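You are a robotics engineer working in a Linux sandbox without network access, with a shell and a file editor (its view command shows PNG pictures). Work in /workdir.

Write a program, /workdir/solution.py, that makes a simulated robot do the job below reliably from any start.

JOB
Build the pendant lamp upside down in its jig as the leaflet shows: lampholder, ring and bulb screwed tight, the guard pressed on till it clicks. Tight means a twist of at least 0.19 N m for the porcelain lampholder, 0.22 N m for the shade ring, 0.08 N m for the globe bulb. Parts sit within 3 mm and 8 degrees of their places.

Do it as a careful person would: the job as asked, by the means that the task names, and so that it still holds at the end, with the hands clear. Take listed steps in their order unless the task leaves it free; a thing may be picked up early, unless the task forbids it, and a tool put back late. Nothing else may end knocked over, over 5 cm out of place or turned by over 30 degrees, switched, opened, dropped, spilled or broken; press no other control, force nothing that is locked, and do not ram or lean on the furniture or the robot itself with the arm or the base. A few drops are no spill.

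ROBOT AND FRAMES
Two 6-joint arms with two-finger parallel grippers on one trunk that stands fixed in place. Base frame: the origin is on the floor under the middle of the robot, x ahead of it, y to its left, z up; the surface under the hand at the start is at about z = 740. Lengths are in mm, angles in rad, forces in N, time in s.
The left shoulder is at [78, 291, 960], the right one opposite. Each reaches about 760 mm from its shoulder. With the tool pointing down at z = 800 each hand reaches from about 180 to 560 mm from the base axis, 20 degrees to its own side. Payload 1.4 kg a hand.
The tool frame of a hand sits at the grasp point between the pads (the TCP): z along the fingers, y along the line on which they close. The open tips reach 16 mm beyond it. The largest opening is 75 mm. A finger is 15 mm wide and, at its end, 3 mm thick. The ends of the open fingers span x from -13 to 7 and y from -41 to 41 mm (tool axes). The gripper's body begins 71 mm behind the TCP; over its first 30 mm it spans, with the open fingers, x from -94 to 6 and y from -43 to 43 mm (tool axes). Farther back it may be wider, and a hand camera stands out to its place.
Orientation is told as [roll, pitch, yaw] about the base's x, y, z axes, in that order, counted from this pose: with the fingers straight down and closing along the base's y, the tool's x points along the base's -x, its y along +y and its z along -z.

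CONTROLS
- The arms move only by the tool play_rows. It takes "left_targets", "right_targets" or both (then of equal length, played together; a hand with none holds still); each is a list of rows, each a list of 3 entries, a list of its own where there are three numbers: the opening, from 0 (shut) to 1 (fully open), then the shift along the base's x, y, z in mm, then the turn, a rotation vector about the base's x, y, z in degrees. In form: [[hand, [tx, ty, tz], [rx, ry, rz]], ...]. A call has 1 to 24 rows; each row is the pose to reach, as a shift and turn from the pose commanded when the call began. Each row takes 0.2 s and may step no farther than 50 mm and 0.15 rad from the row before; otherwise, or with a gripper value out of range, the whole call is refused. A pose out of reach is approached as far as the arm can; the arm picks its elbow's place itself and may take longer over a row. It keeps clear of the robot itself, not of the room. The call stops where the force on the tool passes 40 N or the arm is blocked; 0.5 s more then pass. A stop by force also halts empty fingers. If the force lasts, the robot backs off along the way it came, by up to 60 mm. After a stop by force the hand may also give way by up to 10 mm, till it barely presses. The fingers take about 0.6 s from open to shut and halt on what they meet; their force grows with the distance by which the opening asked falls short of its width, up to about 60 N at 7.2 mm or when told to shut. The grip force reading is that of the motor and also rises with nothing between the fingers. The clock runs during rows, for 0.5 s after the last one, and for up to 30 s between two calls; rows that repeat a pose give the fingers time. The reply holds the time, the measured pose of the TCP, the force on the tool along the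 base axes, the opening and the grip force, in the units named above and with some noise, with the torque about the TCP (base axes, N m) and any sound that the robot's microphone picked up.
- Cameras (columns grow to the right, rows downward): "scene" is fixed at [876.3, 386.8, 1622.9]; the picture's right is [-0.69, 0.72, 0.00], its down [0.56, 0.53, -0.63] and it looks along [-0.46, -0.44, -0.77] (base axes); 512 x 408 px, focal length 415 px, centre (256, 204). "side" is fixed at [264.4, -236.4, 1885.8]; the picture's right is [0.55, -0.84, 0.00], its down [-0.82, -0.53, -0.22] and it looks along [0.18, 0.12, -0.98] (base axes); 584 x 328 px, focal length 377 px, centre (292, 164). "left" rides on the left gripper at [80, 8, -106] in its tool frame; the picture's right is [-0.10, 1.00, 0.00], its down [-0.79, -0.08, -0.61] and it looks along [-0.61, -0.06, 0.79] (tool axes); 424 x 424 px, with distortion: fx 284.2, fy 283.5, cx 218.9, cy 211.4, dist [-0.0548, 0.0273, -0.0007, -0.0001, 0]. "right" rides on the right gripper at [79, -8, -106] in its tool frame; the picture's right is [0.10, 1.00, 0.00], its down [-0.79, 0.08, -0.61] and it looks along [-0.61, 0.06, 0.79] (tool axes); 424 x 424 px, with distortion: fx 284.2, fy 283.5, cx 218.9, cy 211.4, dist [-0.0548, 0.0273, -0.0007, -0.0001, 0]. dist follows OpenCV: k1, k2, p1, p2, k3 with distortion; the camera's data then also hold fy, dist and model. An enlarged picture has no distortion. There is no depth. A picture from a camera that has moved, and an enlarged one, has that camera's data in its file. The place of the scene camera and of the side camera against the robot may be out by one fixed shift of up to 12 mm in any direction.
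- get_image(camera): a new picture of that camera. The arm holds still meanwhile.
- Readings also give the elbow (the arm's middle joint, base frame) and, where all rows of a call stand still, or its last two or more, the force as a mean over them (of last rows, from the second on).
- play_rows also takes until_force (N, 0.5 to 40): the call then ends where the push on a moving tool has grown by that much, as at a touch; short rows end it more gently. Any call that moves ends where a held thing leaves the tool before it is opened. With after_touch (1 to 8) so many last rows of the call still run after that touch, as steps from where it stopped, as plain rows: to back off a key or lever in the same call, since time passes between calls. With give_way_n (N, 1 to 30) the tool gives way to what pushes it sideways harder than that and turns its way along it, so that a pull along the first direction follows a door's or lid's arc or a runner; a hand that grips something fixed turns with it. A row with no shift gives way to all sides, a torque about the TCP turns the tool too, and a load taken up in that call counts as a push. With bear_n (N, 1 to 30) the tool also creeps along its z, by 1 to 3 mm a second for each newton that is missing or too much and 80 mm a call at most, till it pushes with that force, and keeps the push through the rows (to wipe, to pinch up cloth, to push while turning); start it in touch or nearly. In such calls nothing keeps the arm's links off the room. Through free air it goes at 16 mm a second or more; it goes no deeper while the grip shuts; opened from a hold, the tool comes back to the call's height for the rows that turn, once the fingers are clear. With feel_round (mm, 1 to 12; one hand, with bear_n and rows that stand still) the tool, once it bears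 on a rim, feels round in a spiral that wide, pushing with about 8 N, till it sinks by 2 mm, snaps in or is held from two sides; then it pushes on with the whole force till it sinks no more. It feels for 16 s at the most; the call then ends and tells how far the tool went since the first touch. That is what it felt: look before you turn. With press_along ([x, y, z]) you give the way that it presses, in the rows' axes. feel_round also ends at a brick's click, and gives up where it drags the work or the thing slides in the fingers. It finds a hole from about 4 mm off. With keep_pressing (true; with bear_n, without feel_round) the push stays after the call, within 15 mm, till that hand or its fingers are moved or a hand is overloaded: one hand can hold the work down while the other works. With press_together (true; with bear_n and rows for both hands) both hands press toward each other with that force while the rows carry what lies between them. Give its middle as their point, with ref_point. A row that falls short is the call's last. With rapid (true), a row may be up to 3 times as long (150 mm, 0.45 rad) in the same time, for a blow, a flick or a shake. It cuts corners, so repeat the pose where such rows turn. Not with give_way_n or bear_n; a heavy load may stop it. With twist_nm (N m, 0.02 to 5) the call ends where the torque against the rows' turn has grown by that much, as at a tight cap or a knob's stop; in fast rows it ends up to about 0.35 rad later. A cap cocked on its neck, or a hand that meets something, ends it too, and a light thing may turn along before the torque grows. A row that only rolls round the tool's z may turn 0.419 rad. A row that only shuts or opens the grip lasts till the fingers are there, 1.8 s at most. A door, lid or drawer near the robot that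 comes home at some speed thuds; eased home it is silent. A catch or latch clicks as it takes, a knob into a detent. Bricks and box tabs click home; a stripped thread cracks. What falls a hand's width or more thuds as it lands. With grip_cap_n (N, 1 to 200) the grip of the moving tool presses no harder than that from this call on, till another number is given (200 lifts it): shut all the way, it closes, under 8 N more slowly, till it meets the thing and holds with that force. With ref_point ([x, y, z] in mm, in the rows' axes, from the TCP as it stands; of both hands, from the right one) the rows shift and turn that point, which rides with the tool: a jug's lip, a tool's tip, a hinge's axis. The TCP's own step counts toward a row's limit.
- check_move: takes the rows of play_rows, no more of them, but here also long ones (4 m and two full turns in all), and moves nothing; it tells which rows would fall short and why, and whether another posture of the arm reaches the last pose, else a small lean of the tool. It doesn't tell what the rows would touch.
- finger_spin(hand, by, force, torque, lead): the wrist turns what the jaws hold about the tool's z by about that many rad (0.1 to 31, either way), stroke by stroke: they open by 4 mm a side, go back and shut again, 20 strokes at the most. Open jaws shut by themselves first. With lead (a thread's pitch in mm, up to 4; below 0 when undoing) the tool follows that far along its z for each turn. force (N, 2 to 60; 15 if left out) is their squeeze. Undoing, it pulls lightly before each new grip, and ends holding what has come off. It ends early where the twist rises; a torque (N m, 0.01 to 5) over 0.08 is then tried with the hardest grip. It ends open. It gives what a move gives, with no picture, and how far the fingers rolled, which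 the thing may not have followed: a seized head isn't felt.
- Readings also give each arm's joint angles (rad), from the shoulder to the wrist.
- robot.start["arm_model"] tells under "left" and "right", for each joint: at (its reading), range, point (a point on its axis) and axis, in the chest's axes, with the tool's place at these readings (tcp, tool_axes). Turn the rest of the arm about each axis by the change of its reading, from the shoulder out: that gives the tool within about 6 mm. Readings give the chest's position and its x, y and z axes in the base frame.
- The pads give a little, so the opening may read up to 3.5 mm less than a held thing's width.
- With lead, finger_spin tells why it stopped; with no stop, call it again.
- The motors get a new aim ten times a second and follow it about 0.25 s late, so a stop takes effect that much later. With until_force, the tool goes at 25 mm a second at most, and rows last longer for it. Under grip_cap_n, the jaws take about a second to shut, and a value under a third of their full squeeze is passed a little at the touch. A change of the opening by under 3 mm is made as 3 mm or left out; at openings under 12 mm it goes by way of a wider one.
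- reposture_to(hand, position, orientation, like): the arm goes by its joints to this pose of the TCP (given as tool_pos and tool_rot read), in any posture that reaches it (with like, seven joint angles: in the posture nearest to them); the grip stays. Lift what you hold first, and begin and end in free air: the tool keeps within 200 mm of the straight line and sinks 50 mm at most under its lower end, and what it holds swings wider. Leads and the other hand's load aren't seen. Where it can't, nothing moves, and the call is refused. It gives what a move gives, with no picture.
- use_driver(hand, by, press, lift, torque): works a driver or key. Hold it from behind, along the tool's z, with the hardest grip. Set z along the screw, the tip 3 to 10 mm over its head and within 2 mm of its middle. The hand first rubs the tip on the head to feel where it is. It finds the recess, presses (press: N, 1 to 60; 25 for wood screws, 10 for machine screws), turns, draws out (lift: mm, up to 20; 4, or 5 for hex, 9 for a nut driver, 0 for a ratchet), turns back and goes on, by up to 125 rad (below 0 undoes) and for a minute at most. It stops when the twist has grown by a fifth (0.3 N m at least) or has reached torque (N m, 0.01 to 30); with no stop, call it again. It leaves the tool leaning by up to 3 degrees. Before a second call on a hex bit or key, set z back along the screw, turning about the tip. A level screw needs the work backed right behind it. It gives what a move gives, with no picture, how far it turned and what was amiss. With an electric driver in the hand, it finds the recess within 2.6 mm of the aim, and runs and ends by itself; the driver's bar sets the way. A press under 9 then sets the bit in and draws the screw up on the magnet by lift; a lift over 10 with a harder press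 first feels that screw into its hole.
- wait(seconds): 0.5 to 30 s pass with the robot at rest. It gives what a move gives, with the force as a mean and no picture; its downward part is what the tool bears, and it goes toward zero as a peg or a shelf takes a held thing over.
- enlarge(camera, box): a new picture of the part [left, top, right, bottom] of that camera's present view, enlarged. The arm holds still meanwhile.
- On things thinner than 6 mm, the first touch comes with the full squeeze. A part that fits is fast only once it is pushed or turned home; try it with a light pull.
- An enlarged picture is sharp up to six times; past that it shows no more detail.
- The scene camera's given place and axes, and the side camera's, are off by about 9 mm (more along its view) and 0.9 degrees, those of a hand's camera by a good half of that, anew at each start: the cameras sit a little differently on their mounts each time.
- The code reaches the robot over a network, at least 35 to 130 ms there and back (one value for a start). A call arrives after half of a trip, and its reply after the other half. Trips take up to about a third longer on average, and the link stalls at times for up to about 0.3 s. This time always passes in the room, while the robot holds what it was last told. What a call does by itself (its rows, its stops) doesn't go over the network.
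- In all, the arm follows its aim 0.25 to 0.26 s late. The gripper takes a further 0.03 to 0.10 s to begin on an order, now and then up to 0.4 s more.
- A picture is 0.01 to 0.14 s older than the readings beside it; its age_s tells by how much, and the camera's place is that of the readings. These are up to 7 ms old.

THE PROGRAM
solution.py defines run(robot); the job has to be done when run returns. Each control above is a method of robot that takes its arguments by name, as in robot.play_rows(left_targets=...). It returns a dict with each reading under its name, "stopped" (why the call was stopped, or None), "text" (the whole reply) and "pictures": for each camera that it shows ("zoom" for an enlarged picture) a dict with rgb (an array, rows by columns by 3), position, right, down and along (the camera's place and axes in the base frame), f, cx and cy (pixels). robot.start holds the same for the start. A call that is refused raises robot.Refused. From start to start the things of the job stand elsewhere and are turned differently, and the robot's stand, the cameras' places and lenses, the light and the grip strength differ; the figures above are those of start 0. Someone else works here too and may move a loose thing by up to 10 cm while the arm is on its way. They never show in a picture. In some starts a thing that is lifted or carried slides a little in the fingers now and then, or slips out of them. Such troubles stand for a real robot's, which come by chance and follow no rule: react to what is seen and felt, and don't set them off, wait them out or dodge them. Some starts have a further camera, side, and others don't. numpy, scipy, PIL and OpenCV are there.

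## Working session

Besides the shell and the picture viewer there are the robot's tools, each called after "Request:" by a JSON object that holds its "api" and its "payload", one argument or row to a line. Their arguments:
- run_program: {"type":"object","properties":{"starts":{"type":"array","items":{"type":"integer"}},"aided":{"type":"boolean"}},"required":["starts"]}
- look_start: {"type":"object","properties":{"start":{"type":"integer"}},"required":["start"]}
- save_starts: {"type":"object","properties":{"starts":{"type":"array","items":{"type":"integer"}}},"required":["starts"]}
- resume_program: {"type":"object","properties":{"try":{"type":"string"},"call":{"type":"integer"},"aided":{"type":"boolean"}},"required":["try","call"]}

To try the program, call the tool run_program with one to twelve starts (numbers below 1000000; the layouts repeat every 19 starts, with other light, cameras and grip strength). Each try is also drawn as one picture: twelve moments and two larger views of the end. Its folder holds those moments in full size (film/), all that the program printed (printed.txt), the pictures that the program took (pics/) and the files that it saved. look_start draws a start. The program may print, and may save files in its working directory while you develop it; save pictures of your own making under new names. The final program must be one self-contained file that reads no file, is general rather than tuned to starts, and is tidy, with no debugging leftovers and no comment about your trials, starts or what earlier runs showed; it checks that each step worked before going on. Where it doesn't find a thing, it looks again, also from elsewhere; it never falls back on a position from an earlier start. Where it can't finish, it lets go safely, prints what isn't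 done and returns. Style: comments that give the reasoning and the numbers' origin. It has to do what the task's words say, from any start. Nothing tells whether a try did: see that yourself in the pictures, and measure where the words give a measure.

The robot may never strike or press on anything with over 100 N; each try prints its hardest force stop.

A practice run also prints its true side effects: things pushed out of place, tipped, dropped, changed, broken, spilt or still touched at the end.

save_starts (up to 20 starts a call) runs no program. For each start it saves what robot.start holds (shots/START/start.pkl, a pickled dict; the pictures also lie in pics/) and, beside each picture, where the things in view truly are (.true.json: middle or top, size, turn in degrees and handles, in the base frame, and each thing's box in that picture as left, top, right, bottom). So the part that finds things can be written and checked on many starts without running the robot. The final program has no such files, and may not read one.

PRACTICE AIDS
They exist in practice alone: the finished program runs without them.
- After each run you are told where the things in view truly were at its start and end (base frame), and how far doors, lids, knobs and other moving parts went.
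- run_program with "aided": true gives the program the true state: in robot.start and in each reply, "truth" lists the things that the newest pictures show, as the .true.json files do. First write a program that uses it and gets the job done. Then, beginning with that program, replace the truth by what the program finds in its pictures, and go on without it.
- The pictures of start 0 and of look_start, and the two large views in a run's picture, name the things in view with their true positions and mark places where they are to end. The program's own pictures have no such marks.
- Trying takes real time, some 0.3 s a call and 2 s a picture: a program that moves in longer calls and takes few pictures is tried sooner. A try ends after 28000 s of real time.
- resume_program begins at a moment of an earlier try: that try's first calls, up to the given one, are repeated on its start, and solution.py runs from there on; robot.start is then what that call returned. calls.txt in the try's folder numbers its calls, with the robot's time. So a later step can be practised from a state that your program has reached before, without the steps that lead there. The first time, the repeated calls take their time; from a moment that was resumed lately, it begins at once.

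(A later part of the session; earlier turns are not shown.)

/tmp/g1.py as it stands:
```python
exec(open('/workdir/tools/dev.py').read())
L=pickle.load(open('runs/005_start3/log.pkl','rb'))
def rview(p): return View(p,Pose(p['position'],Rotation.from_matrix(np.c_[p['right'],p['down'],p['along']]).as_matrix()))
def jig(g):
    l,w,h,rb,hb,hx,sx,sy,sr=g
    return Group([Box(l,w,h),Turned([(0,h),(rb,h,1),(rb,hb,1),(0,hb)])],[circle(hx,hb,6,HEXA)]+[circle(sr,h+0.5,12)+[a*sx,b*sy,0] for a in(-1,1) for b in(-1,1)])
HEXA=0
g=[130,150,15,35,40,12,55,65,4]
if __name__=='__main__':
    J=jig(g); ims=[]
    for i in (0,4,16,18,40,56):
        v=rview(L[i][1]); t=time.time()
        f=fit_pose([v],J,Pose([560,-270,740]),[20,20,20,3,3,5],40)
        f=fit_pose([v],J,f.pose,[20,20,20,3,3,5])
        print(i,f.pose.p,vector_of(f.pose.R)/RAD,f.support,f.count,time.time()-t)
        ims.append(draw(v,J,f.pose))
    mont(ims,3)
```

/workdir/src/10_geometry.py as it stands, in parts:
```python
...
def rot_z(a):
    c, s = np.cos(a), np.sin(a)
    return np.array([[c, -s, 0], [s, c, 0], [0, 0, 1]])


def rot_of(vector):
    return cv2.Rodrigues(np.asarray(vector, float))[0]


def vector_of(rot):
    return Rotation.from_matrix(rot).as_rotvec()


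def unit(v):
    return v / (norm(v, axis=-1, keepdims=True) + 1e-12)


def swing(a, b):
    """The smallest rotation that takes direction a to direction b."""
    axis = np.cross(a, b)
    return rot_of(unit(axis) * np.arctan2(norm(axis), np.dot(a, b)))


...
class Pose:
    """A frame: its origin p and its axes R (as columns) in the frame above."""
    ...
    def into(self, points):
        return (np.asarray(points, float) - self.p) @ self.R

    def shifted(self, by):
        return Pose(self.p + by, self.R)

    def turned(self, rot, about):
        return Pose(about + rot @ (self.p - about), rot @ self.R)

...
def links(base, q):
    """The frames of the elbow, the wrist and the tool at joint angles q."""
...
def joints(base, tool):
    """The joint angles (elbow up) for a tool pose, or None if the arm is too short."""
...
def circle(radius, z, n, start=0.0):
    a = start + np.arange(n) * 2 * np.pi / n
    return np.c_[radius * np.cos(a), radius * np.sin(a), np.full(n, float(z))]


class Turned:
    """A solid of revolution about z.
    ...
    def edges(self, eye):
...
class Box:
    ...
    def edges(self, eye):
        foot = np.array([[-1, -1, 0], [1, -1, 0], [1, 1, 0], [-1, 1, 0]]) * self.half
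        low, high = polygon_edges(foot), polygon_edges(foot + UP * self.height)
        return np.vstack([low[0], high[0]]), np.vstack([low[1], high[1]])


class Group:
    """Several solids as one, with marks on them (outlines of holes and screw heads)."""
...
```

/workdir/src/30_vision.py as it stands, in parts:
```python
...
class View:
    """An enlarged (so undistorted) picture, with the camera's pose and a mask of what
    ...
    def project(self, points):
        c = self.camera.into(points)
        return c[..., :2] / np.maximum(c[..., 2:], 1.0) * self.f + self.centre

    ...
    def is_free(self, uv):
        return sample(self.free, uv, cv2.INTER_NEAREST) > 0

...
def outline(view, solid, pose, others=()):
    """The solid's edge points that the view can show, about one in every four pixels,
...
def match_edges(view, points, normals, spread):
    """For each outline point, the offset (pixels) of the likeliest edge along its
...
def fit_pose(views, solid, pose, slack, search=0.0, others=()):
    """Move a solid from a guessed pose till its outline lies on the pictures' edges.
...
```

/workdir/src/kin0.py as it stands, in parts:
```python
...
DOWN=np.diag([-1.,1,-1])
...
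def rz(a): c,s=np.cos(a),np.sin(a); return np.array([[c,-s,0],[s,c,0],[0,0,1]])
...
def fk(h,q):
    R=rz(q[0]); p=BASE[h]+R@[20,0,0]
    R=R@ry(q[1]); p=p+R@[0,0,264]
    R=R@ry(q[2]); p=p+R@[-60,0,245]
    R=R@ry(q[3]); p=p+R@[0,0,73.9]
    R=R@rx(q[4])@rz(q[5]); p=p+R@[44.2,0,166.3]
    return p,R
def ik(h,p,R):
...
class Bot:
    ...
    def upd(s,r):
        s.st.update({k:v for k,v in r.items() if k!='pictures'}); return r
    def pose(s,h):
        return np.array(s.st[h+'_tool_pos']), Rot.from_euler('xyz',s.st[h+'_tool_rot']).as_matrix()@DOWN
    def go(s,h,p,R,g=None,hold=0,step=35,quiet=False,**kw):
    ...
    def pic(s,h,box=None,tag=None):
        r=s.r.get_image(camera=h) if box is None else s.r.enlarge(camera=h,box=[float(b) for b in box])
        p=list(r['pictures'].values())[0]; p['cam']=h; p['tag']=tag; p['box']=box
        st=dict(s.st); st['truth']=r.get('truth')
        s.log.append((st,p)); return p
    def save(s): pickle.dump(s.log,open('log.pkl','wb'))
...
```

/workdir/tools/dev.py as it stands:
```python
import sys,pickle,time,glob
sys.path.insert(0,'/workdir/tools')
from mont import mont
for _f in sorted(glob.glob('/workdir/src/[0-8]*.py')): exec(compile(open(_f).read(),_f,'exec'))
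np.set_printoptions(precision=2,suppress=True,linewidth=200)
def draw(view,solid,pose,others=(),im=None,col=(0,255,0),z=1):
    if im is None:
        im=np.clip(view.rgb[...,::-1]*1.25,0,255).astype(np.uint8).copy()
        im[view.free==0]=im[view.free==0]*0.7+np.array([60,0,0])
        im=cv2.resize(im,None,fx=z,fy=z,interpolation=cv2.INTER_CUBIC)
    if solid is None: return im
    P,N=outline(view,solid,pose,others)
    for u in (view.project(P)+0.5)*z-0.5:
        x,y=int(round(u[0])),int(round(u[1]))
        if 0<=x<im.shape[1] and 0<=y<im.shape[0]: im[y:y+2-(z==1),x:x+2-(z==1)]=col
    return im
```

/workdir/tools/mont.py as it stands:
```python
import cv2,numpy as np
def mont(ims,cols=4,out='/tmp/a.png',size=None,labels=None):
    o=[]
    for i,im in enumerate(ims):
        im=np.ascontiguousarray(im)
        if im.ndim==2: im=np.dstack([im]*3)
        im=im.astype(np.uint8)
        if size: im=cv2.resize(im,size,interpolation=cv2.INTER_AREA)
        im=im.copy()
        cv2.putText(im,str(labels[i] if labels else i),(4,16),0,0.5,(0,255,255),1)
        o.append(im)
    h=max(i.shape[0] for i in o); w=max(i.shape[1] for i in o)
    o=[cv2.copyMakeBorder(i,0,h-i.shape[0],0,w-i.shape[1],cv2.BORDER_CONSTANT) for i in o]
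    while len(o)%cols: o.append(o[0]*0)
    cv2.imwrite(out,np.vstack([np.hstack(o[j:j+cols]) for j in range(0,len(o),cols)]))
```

View /tmp/a.png

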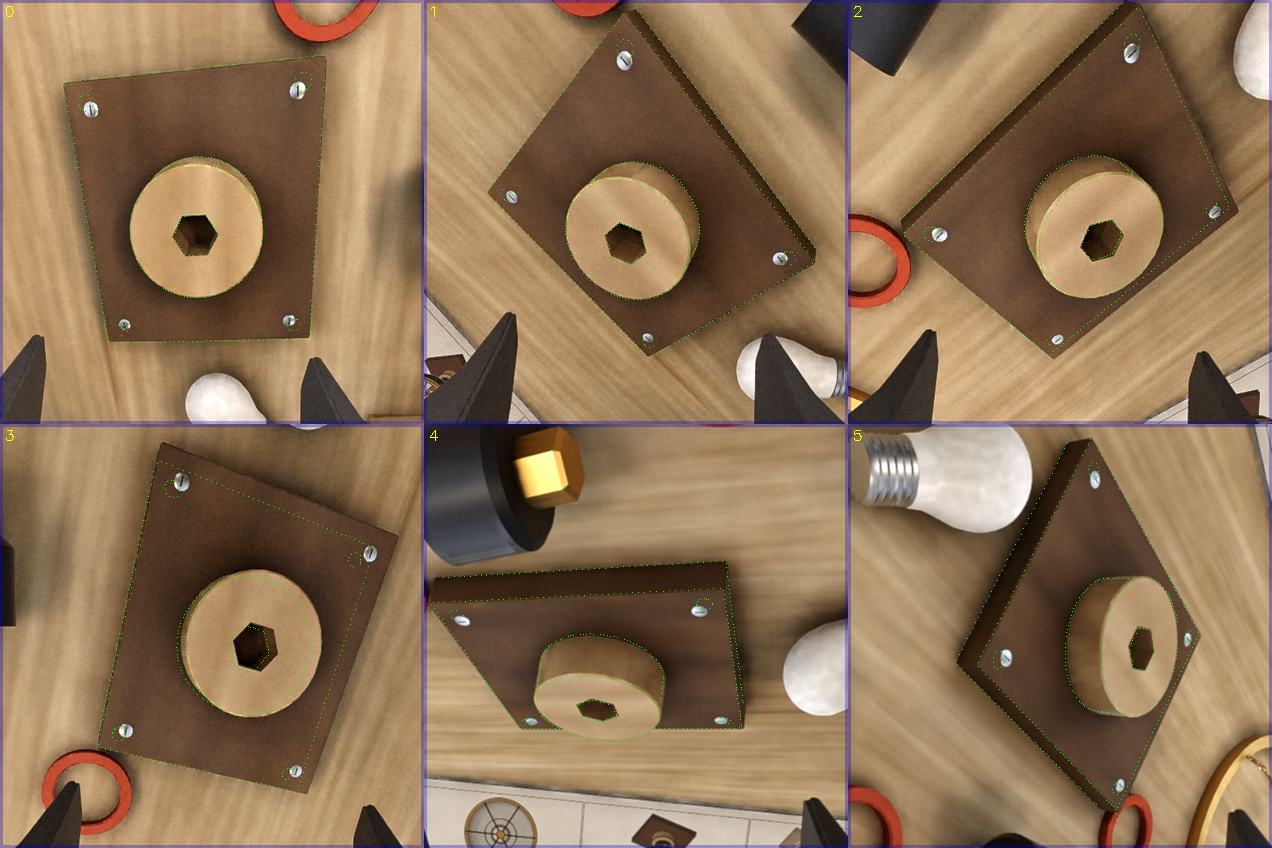

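```bash
cd /workdir; cat > tools/geofit.py <<'EOF'
from scipy.spatial import cKDTree
def rview(p): return View(p,Pose(p['position'],Rotation.from_matrix(np.c_[p['right'],p['down'],p['along']]).as_matrix()))
def found_edges(v,solid,pose,spread=2,others=()):
    P,N=outline(v,solid,pose,others); ok=v.is_free(v.project(P)); P,N=P[ok],N[ok]
    o,s=match_edges(v,P,N,spread); k=s>EDGE
    return (v.project(P)+N*o[:,None])[k],N[k],pose.into(P[k])
def geo_res(v,solid,pose,E):
    uv,N,P0=E
    P,T=solid.edges(pose.into(v.camera.p))
    j=cKDTree(np.c_[P,3*np.abs(np.cross(UP,unit(P*[1,1,0]))*T).sum(1)*0]).query(np.c_[P0,np.zeros(len(P0))])[1]
    P=pose.out(P[j]); T=T[j]@pose.R.T
    n=unit((np.cross(T,P-v.camera.p)@v.camera.R)[:,:2])
    n*=np.sign((n*N).sum(1))[:,None]
    return ((v.project(P)-uv)*n).sum(1)
BASE={'left':np.array([60.,300,960]),'right':np.array([60.,-300,960])}
def mounts(S):
    m={}
    for h in BASE:
        p=S['pictures'][h]; T=Pose(S[h+'_tool_pos'],Rotation.from_euler('xyz',S[h+'_tool_rot']).as_matrix()@DOWN)
        m[h]=T.inv()*Pose(p['position'],Rotation.from_matrix(np.c_[p['right'],p['down'],p['along']]).as_matrix())
    return m
def calcam(y,h,q,mount):
    return links(BASE[h],q+y[:6]*RAD)[2]*Pose(mount[h].p+y[9:12],mount[h].R@rot_of(y[6:9]*RAD))
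EOF
cat > /tmp/g2.py <<'EOF'
__name__='x'; exec(open('/tmp/g1.py').read()); exec(open('tools/geofit.py').read())
mount=mounts(pickle.load(open('shots/3/start.pkl','rb')))
g=np.array([140,161,16,37.5,43,13,55,65,4.3])
V=[]
for i,(st,p) in enumerate(L):
    if p['tag'] in('cal','full','boss'):
        v=rview(p); v.h=p['cam']; v.q=joints(BASE[v.h],v.camera*mount[v.h].inv()); v.i=i; V.append(v)
J=jig(g)
for v in V:
    best=None
    for dz in (-15,0,15):
      for yaw in (1,5):
        f=fit_pose([v],J,Pose([560,-270,740+dz],rot_z(yaw*RAD)),[20,20,20,3,3,5],40); f=fit_pose([v],J,f.pose,[20,20,20,3,3,5])
        if best is None or f.support>best.support: best=f
    v.rel=v.camera.inv()*best.pose; v.sup=best.support
print(np.array([v.sup for v in V]))
x0=np.r_[560,-270,740,0,np.zeros(24)]; sg=np.r_[30,30,.1,10,[.5,.5,.7,2,2,3,1,1,1,4,4,6]*2]
def cam(x,v): return calcam(x[4:16] if v.h=='right' else x[16:28],v.h,v.q,mount)
def r1(x):
    o=[]
    for v in V:
        if v.sup>0.7:
            P=cam(x,v)*v.rel; o+=list(P.p-x[:3])+list(vector_of(P.R@rot_z(-x[3]*RAD))/RAD*2)
    return np.r_[o,(x-x0)/sg]
x=least_squares(r1,x0,loss='soft_l1').x; print(x)
for it in range(3):
    J=jig(g)
    for v in V: v.camera=cam(x,v); v.E=found_edges(v,J,Pose(x[:3],rot_z(x[3]*RAD)),[4,2.5,2][it]); v.E=tuple(e[::2] for e in v.E)
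    cache={}
    def r2(z):
        k=tuple(z[28:]); 
        if k not in cache: cache[k]=jig(z[28:])
        o=[]
        for v in V:
            v.camera=cam(z,v); o.append(geo_res(v,cache[k],Pose(z[:3],rot_z(z[3]*RAD)),v.E))
        return np.r_[np.concatenate(o),(z[:28]-x0)/sg*2]
    f=least_squares(r2,np.r_[x,g],loss='cauchy',f_scale=0.7,max_nfev=6); x,g=f.x[:28],f.x[28:]
    print('med',np.median(np.abs(f.fun)),x[:4],x[4:16],x[16:],g,sep='\n')
pickle.dump((x,g),open('/tmp/cal3.pkl','wb'))
J=jig(g)
for v in V:
    v.camera=cam(x,v); f=fit_pose([v],J,Pose(x[:3],rot_z(x[3]*RAD)),[20,20,20,3,3,5]); print(v.i,v.h[0],f.pose.out([0,0,43])-x[:3]-[0,0,43],vector_of(f.pose.R)/RAD,round(f.support,2))
EOF
time python3 /tmp/g2.py
```

```text
[0.92 0.94 0.83 0.92 0.83 0.76 0.83 0.72 0.89 0.47 0.75 0.83 0.83 0.88 0.78 0.75 0.8  0.61 0.7  0.68 0.74 0.73 0.73 0.71 0.89 0.55 0.73 0.68 0.63 0.63 0.72 0.66]
[ 545.85 -277.16  740.     -0.76    0.02    0.74    0.19    2.77    2.97    5.34    0.67   -0.37    0.08    2.49   -0.01   -1.73    0.03    1.12   -0.64    2.43    1.3     3.54   -0.64   -0.2
   -0.14    1.3     2.16   -3.7 ]
med
0.7724172895742023
[ 546.83 -277.68  740.02   -1.71]
[ 0.04  0.22  0.52  2.66  3.13  6.02  0.45 -0.42  0.37  3.37  0.01  1.13]
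[ 0.09  1.78 -1.4   2.53  1.31  4.91 -0.77  0.02 -0.76  2.65  3.2  -4.4 ]
[139.88 160.31  17.2   37.97  41.56  12.97  56.09  66.31   4.29]
med
0.6295580310944688
[ 547.53 -276.44  740.38   -1.47]
[ 0.14  0.23  0.48  2.55  3.03  6.32  0.44 -0.18  0.01  0.38 -0.64 10.7 ]
[ 0.06  1.74 -1.27  2.38  1.11  4.56 -0.6  -0.11 -0.54 -3.05  3.04  7.75]
[135.76 155.3   16.58  36.83  40.05  12.73  54.55  64.41   3.79]
med
0.6121697650980975
[ 547.58 -276.03  740.01   -1.34]
[ 0.18  0.29  0.5   2.47  3.    6.23  0.45 -0.19 -0.02 -0.54 -0.43 13.34]
[ 0.06  1.77 -1.16  2.22  1.08  4.31 -0.56 -0.16 -0.44 -4.64  3.12 11.28]
[134.51 153.79  16.43  36.52  39.66  12.67  54.03  63.72   3.98]
0 r [-0.7  -1.02  2.34] [-0.33  0.36 -1.42] 0.99
1 r [-0.15  0.28  0.83] [-0.11  0.04 -1.26] 0.99
2 r [-0.38  0.37  0.64] [ 0.13  0.09 -1.13] 1.0
3 r [ 0.13 -0.56  0.67] [-0.02 -0.11 -1.4 ] 0.99
4 r [ 0.17 -0.42  0.14] [ 0.07 -0.09 -1.38] 0.99
5 r [-0.15 -0.01 -0.12] [ 0.09  0.14 -1.2 ] 0.98
6 r [-0.13  0.08 -0.05] [ 0.2  -0.22 -1.25] 1.0
7 r [ 0.32  0.99 -0.36] [ 0.36 -0.05 -1.03] 0.96
8 r [ 0.39  0.98 -0.5 ] [ 0.47 -0.05 -0.96] 0.98
10 r [ 0.3   0.96 -0.3 ] [ 0.26  0.16 -0.98] 0.71
15 r [-0.42  0.11  0.05] [ 0.34  0.01 -1.21] 0.97
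16 r [ 0.01 -0.28 -0.2 ] [ 0.2   0.03 -1.32] 1.0
17 r [ 0.35 -0.57 -0.71] [ 0.33 -0.04 -1.17] 0.99
18 r [-0.06 -0.49  2.24] [ 0.35  0.12 -1.4 ] 0.97
19 r [ 0.35 -0.62 -0.04] [ 0.43 -0.12 -1.17] 0.98
20 r [-0.06 -0.2  -0.54] [ 0.27 -0.14 -1.3 ] 0.95
37 l [-0.18 -0.44 -0.55] [-0.   -0.08 -1.35] 0.98
38 l [-1.39  0.85  0.19] [ 0.59  0.13 -0.26] 0.78
39 l [ 0.52 -0.39 -0.24] [ 0.53  0.12 -0.89] 0.96
40 l [-0.68 -1.53  0.17] [ 0.38  0.06 -1.06] 0.94
41 l [ 1.31  1.42 -0.  ] [ 0.47 -0.02 -0.51] 0.89
42 l [-1.56 -0.62  0.69] [ 0.47  0.15 -0.82] 0.88
43 l [-0.26 -0.62  0.46] [ 0.12 -0.14 -1.16] 0.95
44 l [1.63 1.76 0.71] [-0.21  0.11 -1.34] 0.95
45 l [ 2.49 -0.44 -0.8 ] [-0.53 -0.05 -1.41] 0.94
47 l [1.04 3.03 1.86] [ 0.1   0.01 -1.4 ] 0.74
52 l [0.55 0.53 0.15] [ 0.19  0.3  -1.24] 1.0
53 l [-0.25  0.05  0.28] [-0.1   0.03 -1.5 ] 0.9
54 l [-1.18 -0.64 -0.64] [ 0.23  0.   -1.19] 0.88
55 l [0.01 1.08 0.35] [ 0.1   0.05 -1.28] 0.89
56 l [-0.19  0.39  0.16] [ 0.4   0.38 -1.07] 1.0
57 l [ 0.06 -0.06 -0.05] [ 0.08  0.2  -1.54] 0.97
real	1m17.765s
user	1m16.057s
sys	0m2.947s
```

```bash
cd /workdir; cat > /tmp/g3.py <<'EOF'
exec(open('/workdir/tools/dev.py').read()); exec(open('tools/geofit.py').read())
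L=pickle.load(open('runs/005_start3/log.pkl','rb'))
mount=mounts(pickle.load(open('shots/3/start.pkl','rb')))
x,gj=pickle.load(open('/tmp/cal3.pkl','rb'))
def view(i):
    p=L[i][1]; v=rview(p); v.h=p['cam']; v.q=joints(BASE[v.h],v.camera*mount[v.h].inv()); v.i=i
    v.camera=calcam(x[4:16] if v.h=='right' else x[16:28],v.h,v.q,mount); return v
def cup(g):
    rn,zn,ch,rb,rc=g
    return Turned([(0,0),(rn-1,0),(rn,1),(rn,zn),(27-ch,zn,1),(27,zn+ch,1),(27,60,1),(rc,60,1),(rb,60-rc+rb,1),(rb,38),(0,38)])
def gasket(g): return Turned([(g[0],0),(28,0),(28,g[1],1),(g[0],g[1],1)])
def holder(g):
    rs,z1,z2,rb,ch,ri=g
    return Turned([(0,0),(rs-1,0),(rs,1),(rs,z1),(27,z1),(27,z2,1),(rb,z2,1),(rb,58-ch),(rb-ch,58),(ri,58,1),(ri,36),(0,36)])
def bulb(g):
    rc,zc,r0,r1,r2,r3,r4=g
    from scipy.interpolate import PchipInterpolator
    z=np.arange(zc,62,3.); r=PchipInterpolator([zc,30,38,46,54,62.5],[r0,r1,r2,r3,r4,23.5])(z)
    a=np.linspace(0,np.pi/2,13)
    return Turned([(0,0),(rc-4,0),(rc,3),(rc,zc-0.1,1)]+list(zip(r,z))+list(zip(23.5*np.cos(a),62.5+23.5*np.sin(a))))
def dome(g):
    rh,rf,zf=g[:3]; z=np.array([0,8,18,30,45,60,75.]); 
    from scipy.interpolate import PchipInterpolator
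    zz=np.linspace(0,75,16); r=PchipInterpolator(z,np.r_[g[3:9],100])(zz)
    return Turned([(rh,0)]+list(zip(r,zz))[:-1]+[(100,75,1)]+[(a-1.5,max(b,zf+.1)) for a,b in list(zip(r,zz))[::-1] if a>rf+2]+[(rf,zf,1),(rh,zf,1)])
def guard(g):
    ri,h,rh,zh,ch=g
    return Group([Turned([(ri,0),(105.5,0),(105.5,h,1),(ri,h,1)]),Turned([(0,zh),(rh,zh),(rh,63-ch),(rh-ch,63,1),(0,63)])])
def block(g): return Group([Box(190,72,30)],[circle(g[0],30,30)+[g[1],0,0],circle(g[2],30,30)+[g[3],0,0]])
def lying(c,d,h): d=unit(np.array(d,float)); return Pose(np.array(c)-d*h/2,swing(UP,d))
M={'cup':(cup,[11.5,20,3,17.5,20],(21,22),lying([406,-269,767],[.987,.156,0],60)),
 'gasket':(gasket,[21,8],(23,24),Pose([382,-182,740])),
 'ring':(gasket,[20,15],(25,26),Pose([383,-561,740])),
 'bulb':(bulb,[13,20,13.5,14.5,17,20,22.5],(27,28),lying([541,-125,759],[.3,-.9,.17],86)),
 'guard':(guard,[94,12,12,44,1.5],(29,30),Pose([564,-568,740])),
 'block':(block,[14.5,45,14.5,-45],(31,32),Pose([405,-20,740],rot_z(-90*RAD))),
 'dome':(dome,[21,45,2,47,62,74,85,93,98],(58,59),Pose([652,38,740])),
 'holder':(holder,[17,14,19,20,2,14],(60,61),Pose([465,210,740]))}
if __name__=='__main__':
  ims=[]; out={}
  for n,(fn,g,I,P0) in M.items():
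    if len(sys.argv)>1 and n not in sys.argv: continue
    g=np.array(g,float); g0=g.copy(); V=[view(i) for i in I]; S=fn(g)
    for v in V:
        c=[P0]
        if n in('cup','bulb'): c=[P0.turned(rot_z(a*RAD),P0.out([0,0,S.height/2])) for a in range(0,360,15)]
        f=max([fit_pose([v],S,p,[10,10,3,1,1,3],25) for p in c],key=lambda f:f.support); v.pose=fit_pose([v],S,f.pose,[10,10,10,2,2,3]).pose
    for it in range(4):
        S=fn(g)
        for v in V: v.E=found_edges(v,S,v.pose,[7,4,3,2][it])
        def ps(z,k): return V[k].pose.turned(rot_of(z[6*k+3:6*k+6]*RAD),V[k].pose.out([0,0,S.height/2])).shifted(z[6*k:6*k+3])
        cache={}
        def r(z):
            k=tuple(z[12:])
            if k not in cache: cache[k]=fn(z[12:])
            return np.r_[np.concatenate([geo_res(v,cache[k],ps(z,j),v.E) for j,v in enumerate(V)]),z[:12]/np.array([5,5,5,.3,.3,1]*2),(z[12:]-g0)/5]
        f=least_squares(r,np.r_[np.zeros(12),g],loss='cauchy',f_scale=1.5,max_nfev=8); g=f.x[12:]
        P=[ps(f.x,k) for k in (0,1)]
        for v,p in zip(V,P): v.pose=p
    S=fn(g); print(n,g,np.median(np.abs(f.fun)).round(2))
    for v in V: print('    ',v.pose.out([0,0,S.height/2]),v.pose.axis); ims.append(draw(v,S,v.pose))
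    out[n]=(g,[(v.i,v.camera.inv()*v.pose) and (v.i,(v.camera.inv()*v.pose).p,(v.camera.inv()*v.pose).R) for v in V])
  pickle.dump(out,open('/tmp/geo.pkl','wb'))
  mont(ims,4)
EOF
time python3 /tmp/g3.py
```

```text
cup [11.44 20.05  3.93 17.5  20.  ] 0.33
     [ 397.61 -272.27  755.59] [ 0.13 -0.99  0.  ]
     [ 402.19 -272.37  763.02] [ 0.13 -0.99 -0.  ]
gasket [20.7   6.45] 0.32
     [ 374.22 -181.58  732.12] [-0.   -0.01  1.  ]
     [ 379.06 -181.26  736.13] [ 0.   -0.01  1.  ]
ring [20.8  14.55] 0.59
     [ 369.68 -571.24  735.1 ] [-0.    0.02  1.  ]
     [ 375.06 -574.46  743.65] [-0.  0.  1.]
bulb [13.11 18.69 13.34 14.83 17.19 20.61 22.91] 0.34
     [ 542.65 -127.17  745.9 ] [ 0.64 -0.75  0.16]
     [ 546.16 -125.28  752.87] [ 0.51 -0.82  0.24]
guard [95.1  10.63 12.6  40.95  1.91] 0.27
     [ 553.59 -579.54  763.06] [-0.    0.01  1.  ]
     [ 556.81 -580.5   768.18] [0. 0. 1.]
block [ 14.14  49.34  13.53 -51.04] 0.25
     [401.91 -18.67 740.87] [-0.03 -0.03  1.  ]
     [405.21 -14.   749.54] [ 0.02 -0.01  1.  ]
dome [ 21.12  45.26   0.71  47.21  66.06  75.32  85.99  94.84 100.04] 0.41
     [656.51  26.82 758.58] [-0.01  0.    1.  ]
     [657.98  27.63 766.53] [ 0.   -0.01  1.  ]
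holder [16.7  15.51 20.67 19.84  2.72 14.55] 0.47
     [464.21 208.15 750.64] [ 0.02 -0.01  1.  ]
     [472.54 205.22 760.25] [-0.01 -0.01  1.  ]
real	0m27.065s
user	0m32.354s
sys	0m0.:00s
```

View /tmp/a.png

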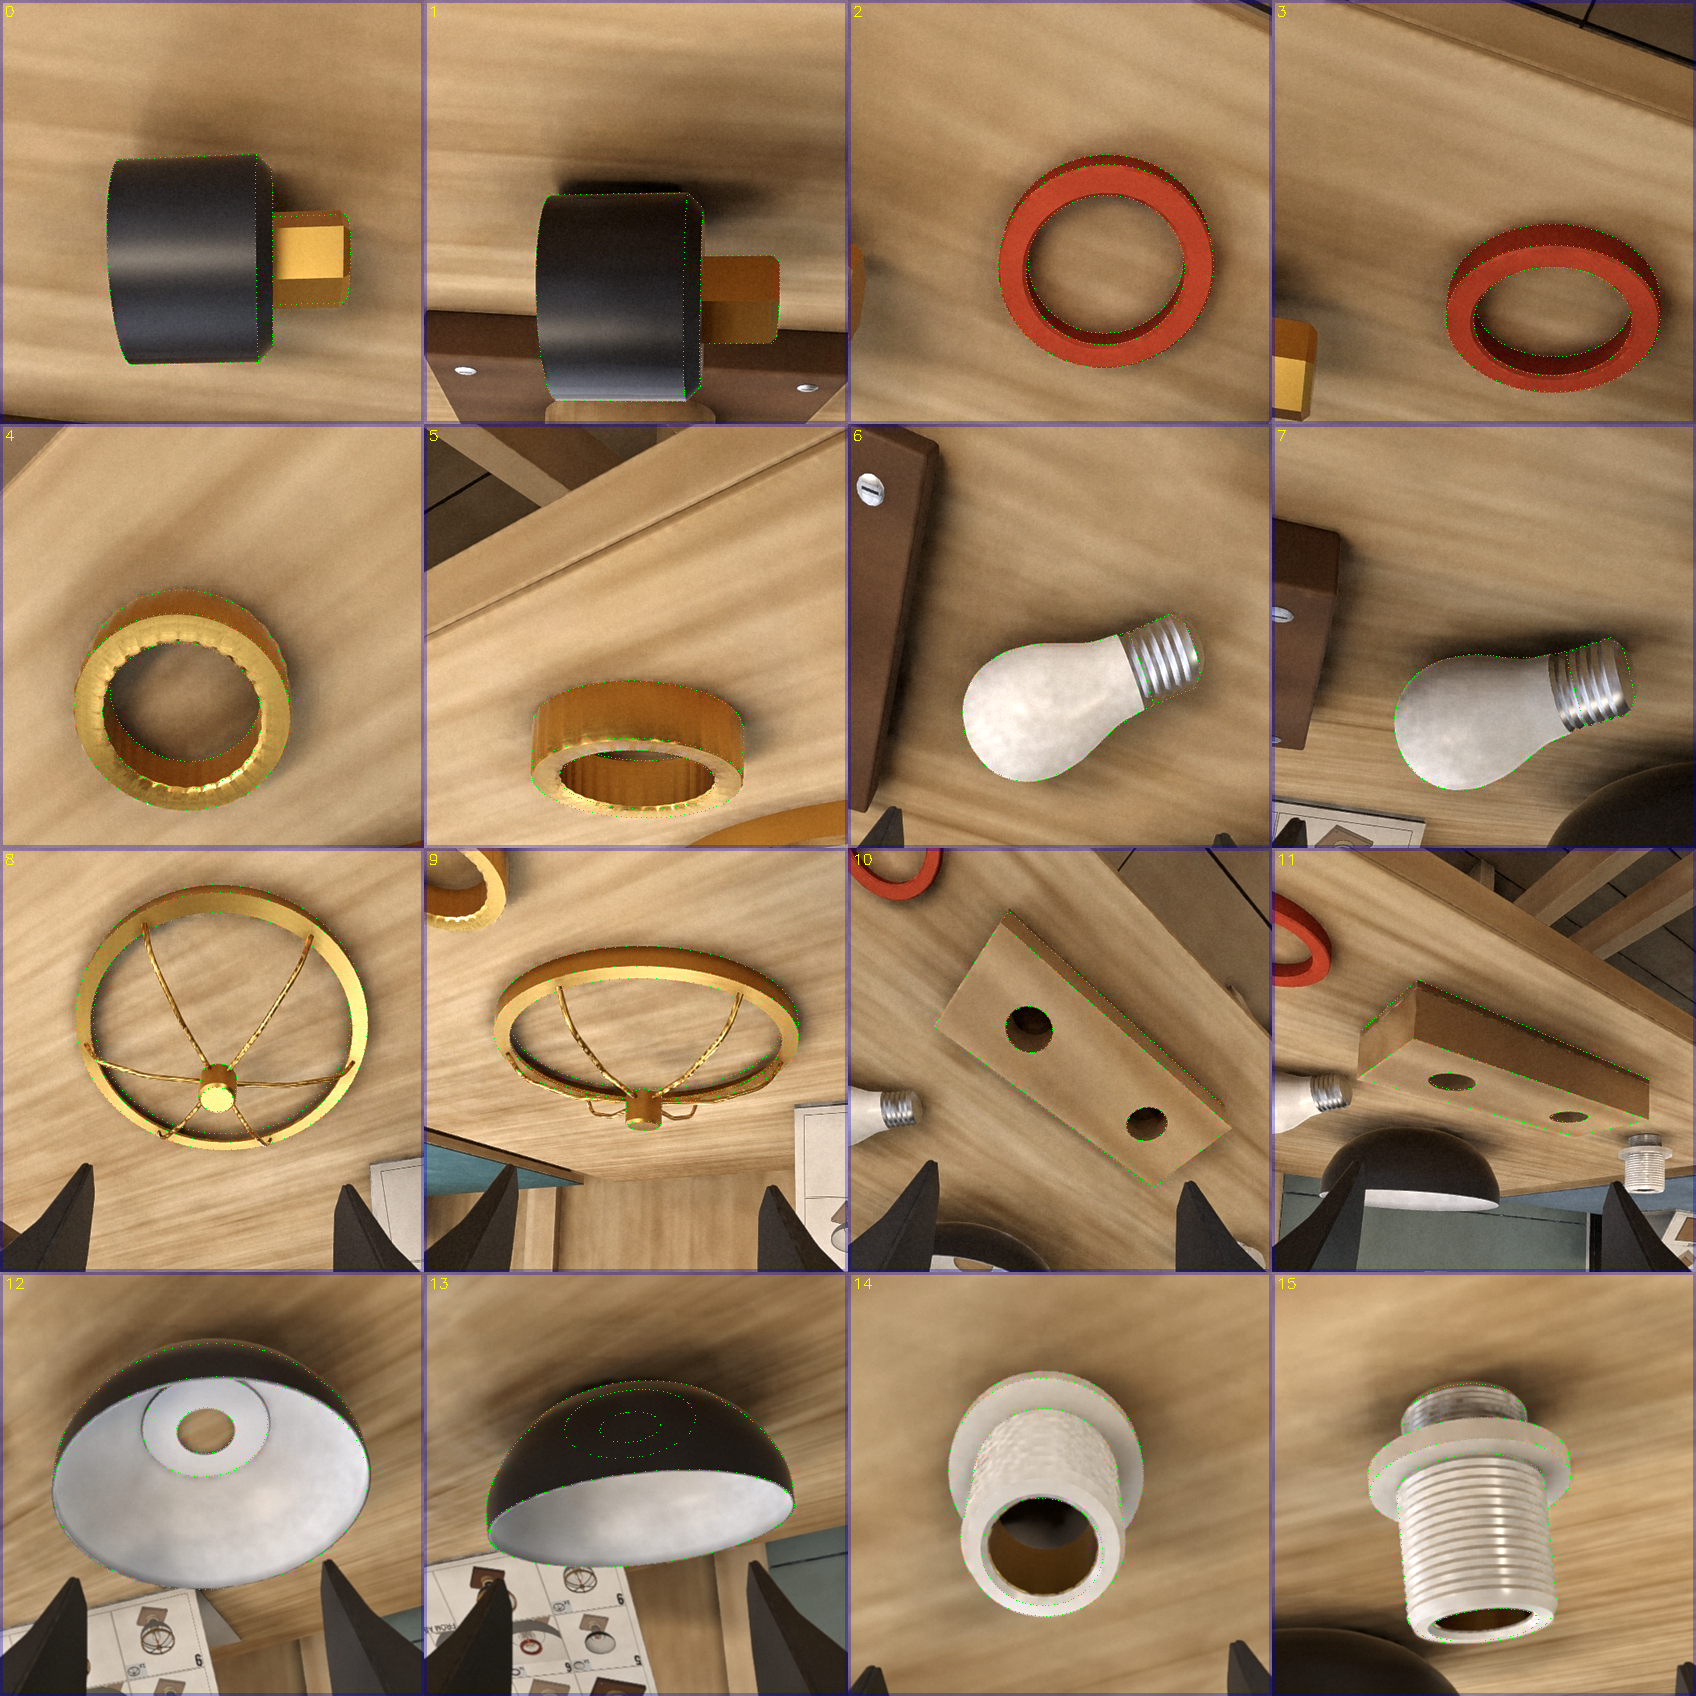

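```bash
cd /workdir; cat > /tmp/g4.py <<'EOF'
__name__='x'; exec(open('/tmp/g3.py').read()); 
def jig(g):
    l,w,h,rb,hb,hx,sx,sy,sr=g
    return Group([Box(l,w,h),Turned([(0,h),(rb,h,1),(rb,hb,1),(0,hb)])],[circle(hx,hb,6,0)]+[circle(sr,h+0.5,12)+[a*sx,b*sy,0] for a in(-1,1) for b in(-1,1)])
import os
J=jig(gj)
if not os.path.exists('/tmp/obs.pkl'):
    obs=[]
    for i,(st,p) in enumerate(L):
        if p['tag']=='cal':
            v=view(i); f=fit_pose([v],J,Pose(x[:3],rot_z(x[3]*RAD)),[20,20,20,3,3,5]); r=v.camera.inv()*f.pose
            if f.support>0.85: obs.append((i,v.h,v.q,r.p,r.R,None))
    G=pickle.load(open('/tmp/geo.pkl','rb'))
    TR={'cup':([406,-269,767],30),'gasket':([382,-182,740],0),'ring':([383,-561,740],0),'guard':([564,-568,740],0),'dome':([652,38,740],0),'holder':([465,210,740],0)}
    for n,(c,zz) in TR.items():
        for i,p,R in G[n][1]:
            v=view(i); obs.append((i,v.h,v.q,p+R[:,2]*zz,R,(n,np.array(c))))
    pickle.dump(obs,open('/tmp/obs.pkl','wb'))
obs=pickle.load(open('/tmp/obs.pkl','rb'))
def grav(q):
    def U(q):
        e,w,t=links(np.zeros(3),q); return 9.81e-3*(1.2*e.p[2]+1.0*w.p[2]+0.5*w.out([-40,0,70])[2]+0.8*t.out([-40,0,-110])[2])
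    return -np.array([(U(q+1e-4*np.eye(6)[i])-U(q))/1e-4 for i in range(6)])
TAU=[grav(o[2]) for o in obs]
def run(mode):
    z0=np.r_[560,-270,740,0,np.zeros(24),1.04,np.zeros(6),np.zeros(12),np.zeros(3)]
    sg=np.r_[30,30,.1,10,[.5,.5,.7,3,3,4,1,1,1,4,4,6]*2,.1,[1e-3]+[2 if 'g' in mode else 1e-4]*5,[1 if 'b' in mode else 1e-4]*12,[.5 if 't' in mode else 1e-4]*3]
    def errs(z):
        E=[]
        for (i,h,q,p,R,tr),tau in zip(obs,TAU):
            k=h=='left'
            C=calcam(z[4+12*k:16+12*k],h,q+(z[29:35]*tau+z[35+6*k:41+6*k]*np.tanh(tau/0.05))*RAD,mount)
            if tr is None:
                P=C*Pose(p*z[28],R); E.append(np.r_[P.p-z[:3],vector_of(P.R@rot_z(-z[3]*RAD))/RAD*3])
            else: E.append(np.r_[(C.out(p)-tr[1])*0.4,0,0,0])
        return np.array(E)
    f=least_squares(lambda z:np.r_[errs(z).ravel()*2,(z-z0)/sg],z0,loss='soft_l1',x_scale=sg); z=f.x; E=errs(z)
    print(mode,'rms',E[:28].std(0),'cost',f.cost.round(1),'jig',z[:4],'scale',z[28].round(4),gj*z[28]); print('  ',z[4:16],'\n  ',z[16:28],'\n  g',z[29:35],'b',z[35:47])
    return z,E
for m in ('','b','gb','g'): z,E=run(m)
for o,e,t in zip(obs,E,TAU): print(o[0],o[1][0],e[:3]/(1 if o[5] is None else .4),e[3:]/3,t[1:5],o[5][0] if o[5] else '')
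pickle.dump(z,open('/tmp/z.pkl','wb'))
EOF
time python3 /tmp/g4.py
```

```text
 rms [1.18 0.77 0.62 0.55 0.48 0.56] cost 204.5 jig [ 550.72 -272.06  740.08   -0.57] scale 1.0253 [137.92 157.68  16.85  37.44  40.67  12.99  55.39  65.33   4.08]
   [ 0.72  0.69 -0.38  2.89  3.09  5.89  0.39 -0.33  0.03  2.05 -0.18  7.75] 
   [ 0.41  1.48 -0.66  1.96  1.03  4.02 -0.46 -0.15 -0.36 -1.9   3.15  0.37] 
  g [-0. -0.  0.  0.  0. -0.] b [-0.  0. -0.  0. -0. -0.  0.  0. -0.  0.  0.  0.]
b rms [1.08 0.73 0.64 0.44 0.64 0.41] cost 194.8 jig [ 550.81 -271.44  740.06   -0.52] scale 1.024 [137.74 157.49  16.83  37.39  40.61  12.97  55.32  65.25   4.08]
   [ 0.79  0.14 -0.14  2.61  3.09  5.91  0.38 -0.33  0.03  2.   -0.18  7.64] 
   [ 0.46  0.13 -0.04  1.92  1.07  3.99 -0.42 -0.16 -0.37 -2.35  3.15  3.71] 
  g [ 0. -0.  0.  0. -0. -0.] b [ 0.    0.66 -0.29  0.22 -0.04 -0.03 -0.    0.61 -0.08  0.18  0.19  0.01]
gb rms [0.91 0.83 0.59 0.39 0.7  0.42] cost 175.7 jig [ 553.4  -271.79  740.06   -0.44] scale 1.03 [138.55 158.41  16.93  37.61  40.85  13.05  55.65  65.63   4.1 ]
   [ 0.72  0.17 -0.55  2.77  3.07  5.75  0.36 -0.32  0.06  2.88 -0.32  9.07] 
   [ 0.64  0.15 -0.44  1.11  1.16  4.05 -0.43 -0.14 -0.32 -1.42  2.91  2.18] 
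  g [ 0.    0.01  0.15  1.11 -0.74 -0.01] b [ 0.    0.81 -1.93  0.23  0.1  -0.1   0.    0.71 -1.15  0.12  0.27  0.06]
g rms [0.99 0.86 0.54 0.51 0.59 0.52] cost 186.2 jig [ 552.82 -272.25  740.07   -0.49] scale 1.0306 [138.62 158.49  16.93  37.63  40.87  13.05  55.68  65.66   4.1 ]
   [ 0.68  0.63 -2.18  3.06  3.07  5.76  0.41 -0.33  0.05  2.69 -0.27  9.87] 
   [ 0.57  1.15 -1.66  1.05  1.11  4.05 -0.44 -0.14 -0.31 -1.12  2.96  0.37] 
  g [-0.    0.02  0.13  1.16  0.6  -0.3 ] b [-0.  0. -0.  0. -0. -0.  0.  0. -0.  0.  0.  0.]
0 r [-3.31 -1.02  0.52] [-0.32 -0.01 -0.08] [12.79  5.88  0.39 -0.06] 
1 r [0.05 0.95 1.09] [-0.22 -0.05  0.06] [ 9.37  6.24  0.65 -0.07] 
2 r [0.12 0.99 0.71] [-0.13  0.01  0.1 ] [7.95 6.28 0.74 0.1 ] 
3 r [-0.29 -0.24 -0.85] [ 0.12 -0.47 -0.06] [12.85  5.9   0.27 -0.18] 
4 r [-0.03  0.01  0.26] [-0.03 -0.23 -0.06] [10.75  6.2   0.55 -0.1 ] 
5 r [ 0.11 -0.11  0.13] [-0.25 -0.02  0.01] [9.74 6.1  0.65 0.17] 
6 r [ 0.83  0.83 -0.33] [ 0.18 -0.34  0.07] [10.28  6.13  0.49 -0.19] 
7 r [ 0.24  1.37 -0.06] [0.06 0.12 0.18] [7.95 6.13 0.88 0.02] 
15 r [-0.43  0.34 -0.13] [0.03 0.11 0.01] [7.49 6.3  0.81 0.07] 
16 r [-0.38 -0.19 -0.61] [-0.12 -0.13 -0.06] [10.23  6.2   0.56  0.13] 
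17 r [ 0.58 -0.41 -0.43] [-0.01 -0.08  0.06] [9.33 6.04 0.67 0.15] 
18 r [-0.79 -0.19  0.4 ] [-0.01 -0.29 -0.09] [11.85  5.98  0.32  0.18] 
19 r [ 0.29 -0.14  0.18] [0.16 0.07 0.07] [7.84 6.17 0.81 0.  ] 
20 r [-0.41  0.15 -0.84] [ 0.2  -0.21 -0.03] [10.95  6.13  0.46 -0.14] 
37 l [-0.1  -0.89 -0.53] [-0.05  0.02 -0.27] [11.24  6.65  0.96 -0.16] 
39 l [ 0.74 -0.52 -0.05] [0.33 0.28 0.24] [11.84  6.6   0.92  0.12] 
40 l [ 0.16 -2.49  0.71] [0.1  0.2  0.08] [12.25  6.51  0.85  0.15] 
41 l [1.09 2.19 0.19] [0.41 0.21 0.59] [9.11 6.06 1.15 0.09] 
42 l [-0.64 -0.93  0.86] [0.23 0.33 0.3 ] [10.46  6.42  0.93  0.19] 
43 l [-0.51 -0.13 -0.2 ] [ 0.17  0.04 -0.01] [ 8.64  6.49  1.12 -0.04] 
44 l [2.28 0.88 0.17] [-0.22  0.05 -0.1 ] [ 9.47  6.67  0.99 -0.07] 
52 l [1.25 0.07 0.16] [-0.    0.26 -0.08] [9.77 6.64 0.98 0.13] 
53 l [-0.3  -0.33  0.08] [-0.11  0.06 -0.26] [ 8.21  6.2   1.15 -0.07] 
54 l [-0.69 -0.72  0.72] [ 0.1   0.01 -0.  ] [7.78 4.97 1.29 0.01] 
55 l [0.29 0.46 0.09] [ 0.04  0.08 -0.06] [ 7.03  5.87  1.23 -0.04] 
56 l [0.26 0.35 0.21] [0.17 0.36 0.03] [8.5  6.34 1.09 0.15] 
57 l [-0.44  0.33 -0.1 ] [-0.02  0.18 -0.34] [10.1   6.67  1.09 -0.03] 
21 r [-5.22 -0.39 -3.12] [0. 0. 0.] [ 8.8   5.69  0.4  -0.  ] cup
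22 r [-5.35 -0.92  1.24] [0. 0. 0.] [ 1.4   5.89  1.14 -0.  ] cup
23 r [-4.8  4.2 -3. ] [0. 0. 0.] [ 8.89  5.52  0.39 -0.  ] gasket
24 r [-6.86  1.91  0.97] [0. 0. 0.] [ 1.6   6.52  0.9  -0.  ] gasket
25 r [-9.2  -9.72 -4.52] [0. 0. 0.] [11.02  5.8   0.41  0.  ] ring
26 r [ -6.31 -10.8    1.02] [0. 0. 0.] [2.4  5.59 1.14 0.  ] ring
29 r [-10.74  -6.59  -1.41] [0. 0. 0.] [11.56  6.21  0.63 -0.  ] guard
30 r [-6.95 -7.74 -0.16] [0. 0. 0.] [ 5.49  5.97  1.15 -0.  ] guard
58 l [ 0.13 -2.24 -8.66] [0. 0. 0.] [12.22  6.5   0.83  0.  ] dome
59 l [-2.68  0.68 -5.13] [0. 0. 0.] [8.61 6.07 1.15 0.  ] dome
60 l [-1.62  2.47 -6.4 ] [0. 0. 0.] [11.51  5.83  0.4   0.  ] holder
61 l [-1.67  1.6  -2.18] [0. 0. 0.] [4.99 4.89 1.15 0.  ] holder
real	0m16.563s
user	0m23.743s
sys	0m0.092s
```

```bash
cd /workdir
cat > /tmp/exp.py <<'EOF'
OFF={'right':np.radians([0.68,0.63,-0.3,2.9,3.07,5.8]),'left':np.radians([0.41,1.48,-0.66,1.96,1.03,4.02])}
def run(robot):
    b=Bot(robot); rng=np.random.default_rng(2)
    def rd(h,p,R): return fk(h,ik(h,np.array(p,float),R)-OFF[h])
    def jgo(h,q):
        q0=ik(h,*b.cmd[h]); P0,R0=b.cmd[h]
        n=int(np.abs(q-q0).max()/0.06)+2
        for c in range(0,n,24):
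            P0,R0=b.cmd[h]; rows=[]
            for i in range(c,min(n,c+24)):
                P,R=fk(h,q0+(q-q0)*(i+1)/n); rows.append([b.g[h],(P-P0).tolist(),Rot.from_matrix(R@R0.T).as_rotvec(degrees=True).tolist()])
            r=b.upd(robot.play_rows(**{h+'_targets':rows})); b.cmd[h]=(P,R)
            if r['stopped'] or np.linalg.norm(b.pose(h)[0]-P)>6: print('short',r['stopped']); b.cmd[h]=b.pose(h)
    for h,X,yaw in (('right',[375,-571,758],-40),('left',[463,212,785],-10)):
        R=rz(np.radians(yaw))@DOWN
        b.go(h,*rd(h,np.array(X)+[0,0,120],R),quiet=True); b.go(h,*rd(h,X,R),hold=1); b.pic(h,[100,60,340,300],'pre')
        b.go(h,*b.cmd[h],g=0,hold=5,grip_cap_n=30); b.pic(h,[100,60,340,300],'grip')
        b.go(h,*rd(h,np.array(X)+[0,0,150],R)); b.pic(h,[100,60,340,300],'lift')
        sgn=1 if h=='left' else -1
        k=0
        while k<60:
            q=np.array([rng.uniform(-.5,.9)*sgn,rng.uniform(-.2,1.2),rng.uniform(.6,2.2),rng.uniform(.2,1.45),rng.uniform(-.5,.5),rng.uniform(-1.9,1.9)])
            q0=ik(h,*b.cmd[h]); ps=[fk(h,q0+(q-q0)*t) for t in np.linspace(0,1,8)]
            if min(p[2] for p,_ in ps)<875 or ps[-1][0][2]>960 or ps[-1][0][0]>620 or ps[-1][1][2,2]>-0.6 or ps[-1][0][1]*sgn<130 or min(np.hypot(p[0]-60,p[1]-300*sgn) for p,_ in ps)<220 or abs(q-q0)[5]>2: continue
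            if h=='right' and ps[-1][0][1]>-180: continue
            jgo(h,q); b.upd(robot.wait(seconds=0.7)); b.pic(h,[150,100,290,240],'free'); k+=1
        jgo(h,np.array([0.8*sgn,0.1,1.7,1.2,0,0]))
    b.save()
EOF
cat src/kin0.py /tmp/exp.py > solution.py
```

```text
(no output)
```

Request:
{"api": "run_program", "payload": {
  "starts": [3],
  "aided": true
}}

```text
start 3: the program ran to its end; ended at 744 s after 403 calls; force stops 0; side effects: lamp holder is still touched; lamp ring is still touched; picture: runs/006_start3/film.png
truly, at the start (base frame, mm): socket cup middle [406.0, -269.0, 767.0], turned 9.0 degrees; shade gasket middle [490.0, -384.0, 744.0], turned 46.0 degrees; dome shade middle [652.0, 38.0, 777.0], turned -85.0 degrees; shade gasket middle [382.0, -182.0, 744.0], turned -74.0 degrees; porcelain lampholder middle [465.0, 210.0, 769.0], turned -125.0 degrees; shade ring middle [383.0, -561.0, 747.0], turned -110.0 degrees; globe bulb middle [541.0, -125.0, 759.0], turned 83.0 degrees; wire guard middle [564.0, -568.0, 771.0], turned -1.0 degrees; parts block middle [405.0, -20.0, 755.0], turned -90.0 degrees
truly, at the end (base frame, mm): socket cup middle [406.0, -269.0, 767.0], turned 9.0 degrees; shade gasket middle [490.0, -384.0, 744.0], turned 46.0 degrees; dome shade middle [652.0, 38.0, 777.0], turned -85.0 degrees; shade gasket middle [382.0, -182.0, 744.0], turned -74.0 degrees; porcelain lampholder middle [258.0, 497.0, 956.0], turned -73.0 degrees; shade ring middle [261.0, -494.0, 968.0], turned -121.0 degrees; globe bulb middle [541.0, -125.0, 759.0], turned 83.0 degrees; wire guard middle [564.0, -568.0, 771.0], turned -1.0 degrees
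truly, parts that move: brown mailer right inner wall turns from 90 (shut) to 0 (open) degrees: 0 at the start, 0 to 0 on the way, 0 at the end; brown mailer right wall top turns from 90 (shut) to 0 (open) degrees: 0 at the start, 0 to 0 on the way, 0 at the end; brown mailer right outer wall turns from 90 (shut) to 0 (open) degrees: 0 at the start, 0 to 0 on the way, 0 at the end; brown mailer right front ear turns from 90 (shut) to 0 (open) degrees: -0 at the start, -0 to -0 on the way, -0 at the end; brown mailer right lid wing turns from 90 (shut) to 0 (open) degrees: 0 at the start, 0 to 0 on the way, 0 at the end; brown mailer right back ear turns from 90 (shut) to 0 (open) degrees: 0 at the start, 0 to 0 on the way, 0 at the end; brown mailer back wall turns from 90 (shut) to 0 (open) degrees: -0 at the start, -0 to -0 on the way, -0 at the end; brown mailer front wall turns from 90 (shut) to 0 (open) degrees: 0 at the start, 0 to 0 on the way, 0 at the end
go right [ 384.35 -579.86  759.53] err [-0.55  0.66  1.47] [-0.15 -0.03  0.21] F [0.6, -0.9, 0.7] [0.02, 0.02, 0.05] w 74.9 0.1 None 3.5
go right [ 384.35 -579.86  759.53] err [-0.35  0.16  1.07] [ 0.03 -0.16 -0.12] F [3.1, -2.0, 1.5] [-0.1, 0.07, 0.05] w 53.3 27.5 None 6.4
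go right [ 383.57 -579.17  909.38] err [ 0.33  0.07 -0.58] [ 0.07 -0.11 -0.18] F [-2.2, 1.7, -2.9] [-0.02, -0.03, -0.09] w 53.3 27.5 None 8.1
go left [471.12 207.07 791.66] err [ 0.98 -0.57  1.54] [-0.18 -0.2   0.19] F [0.4, 0.9, 1.6] [0.01, 0.02, 0.0] w 74.9 0.1 None 385.6
go left [471.12 207.07 791.66] err [ 1.38 -0.17  0.44] [-0.18 -0.2   0.19] F [2.9, -1.1, 0.3] [0.06, 0.02, 0.0] w 38.9 27.7 None 388.9
go left [468.78 207.59 941.42] err [ 0.42  0.51 -0.42] [-0.18 -0.2   0.07] F [0.4, 0.0, -0.8] [0.01, -0.08, -0.03] w 38.9 28.0 None 390.6
```

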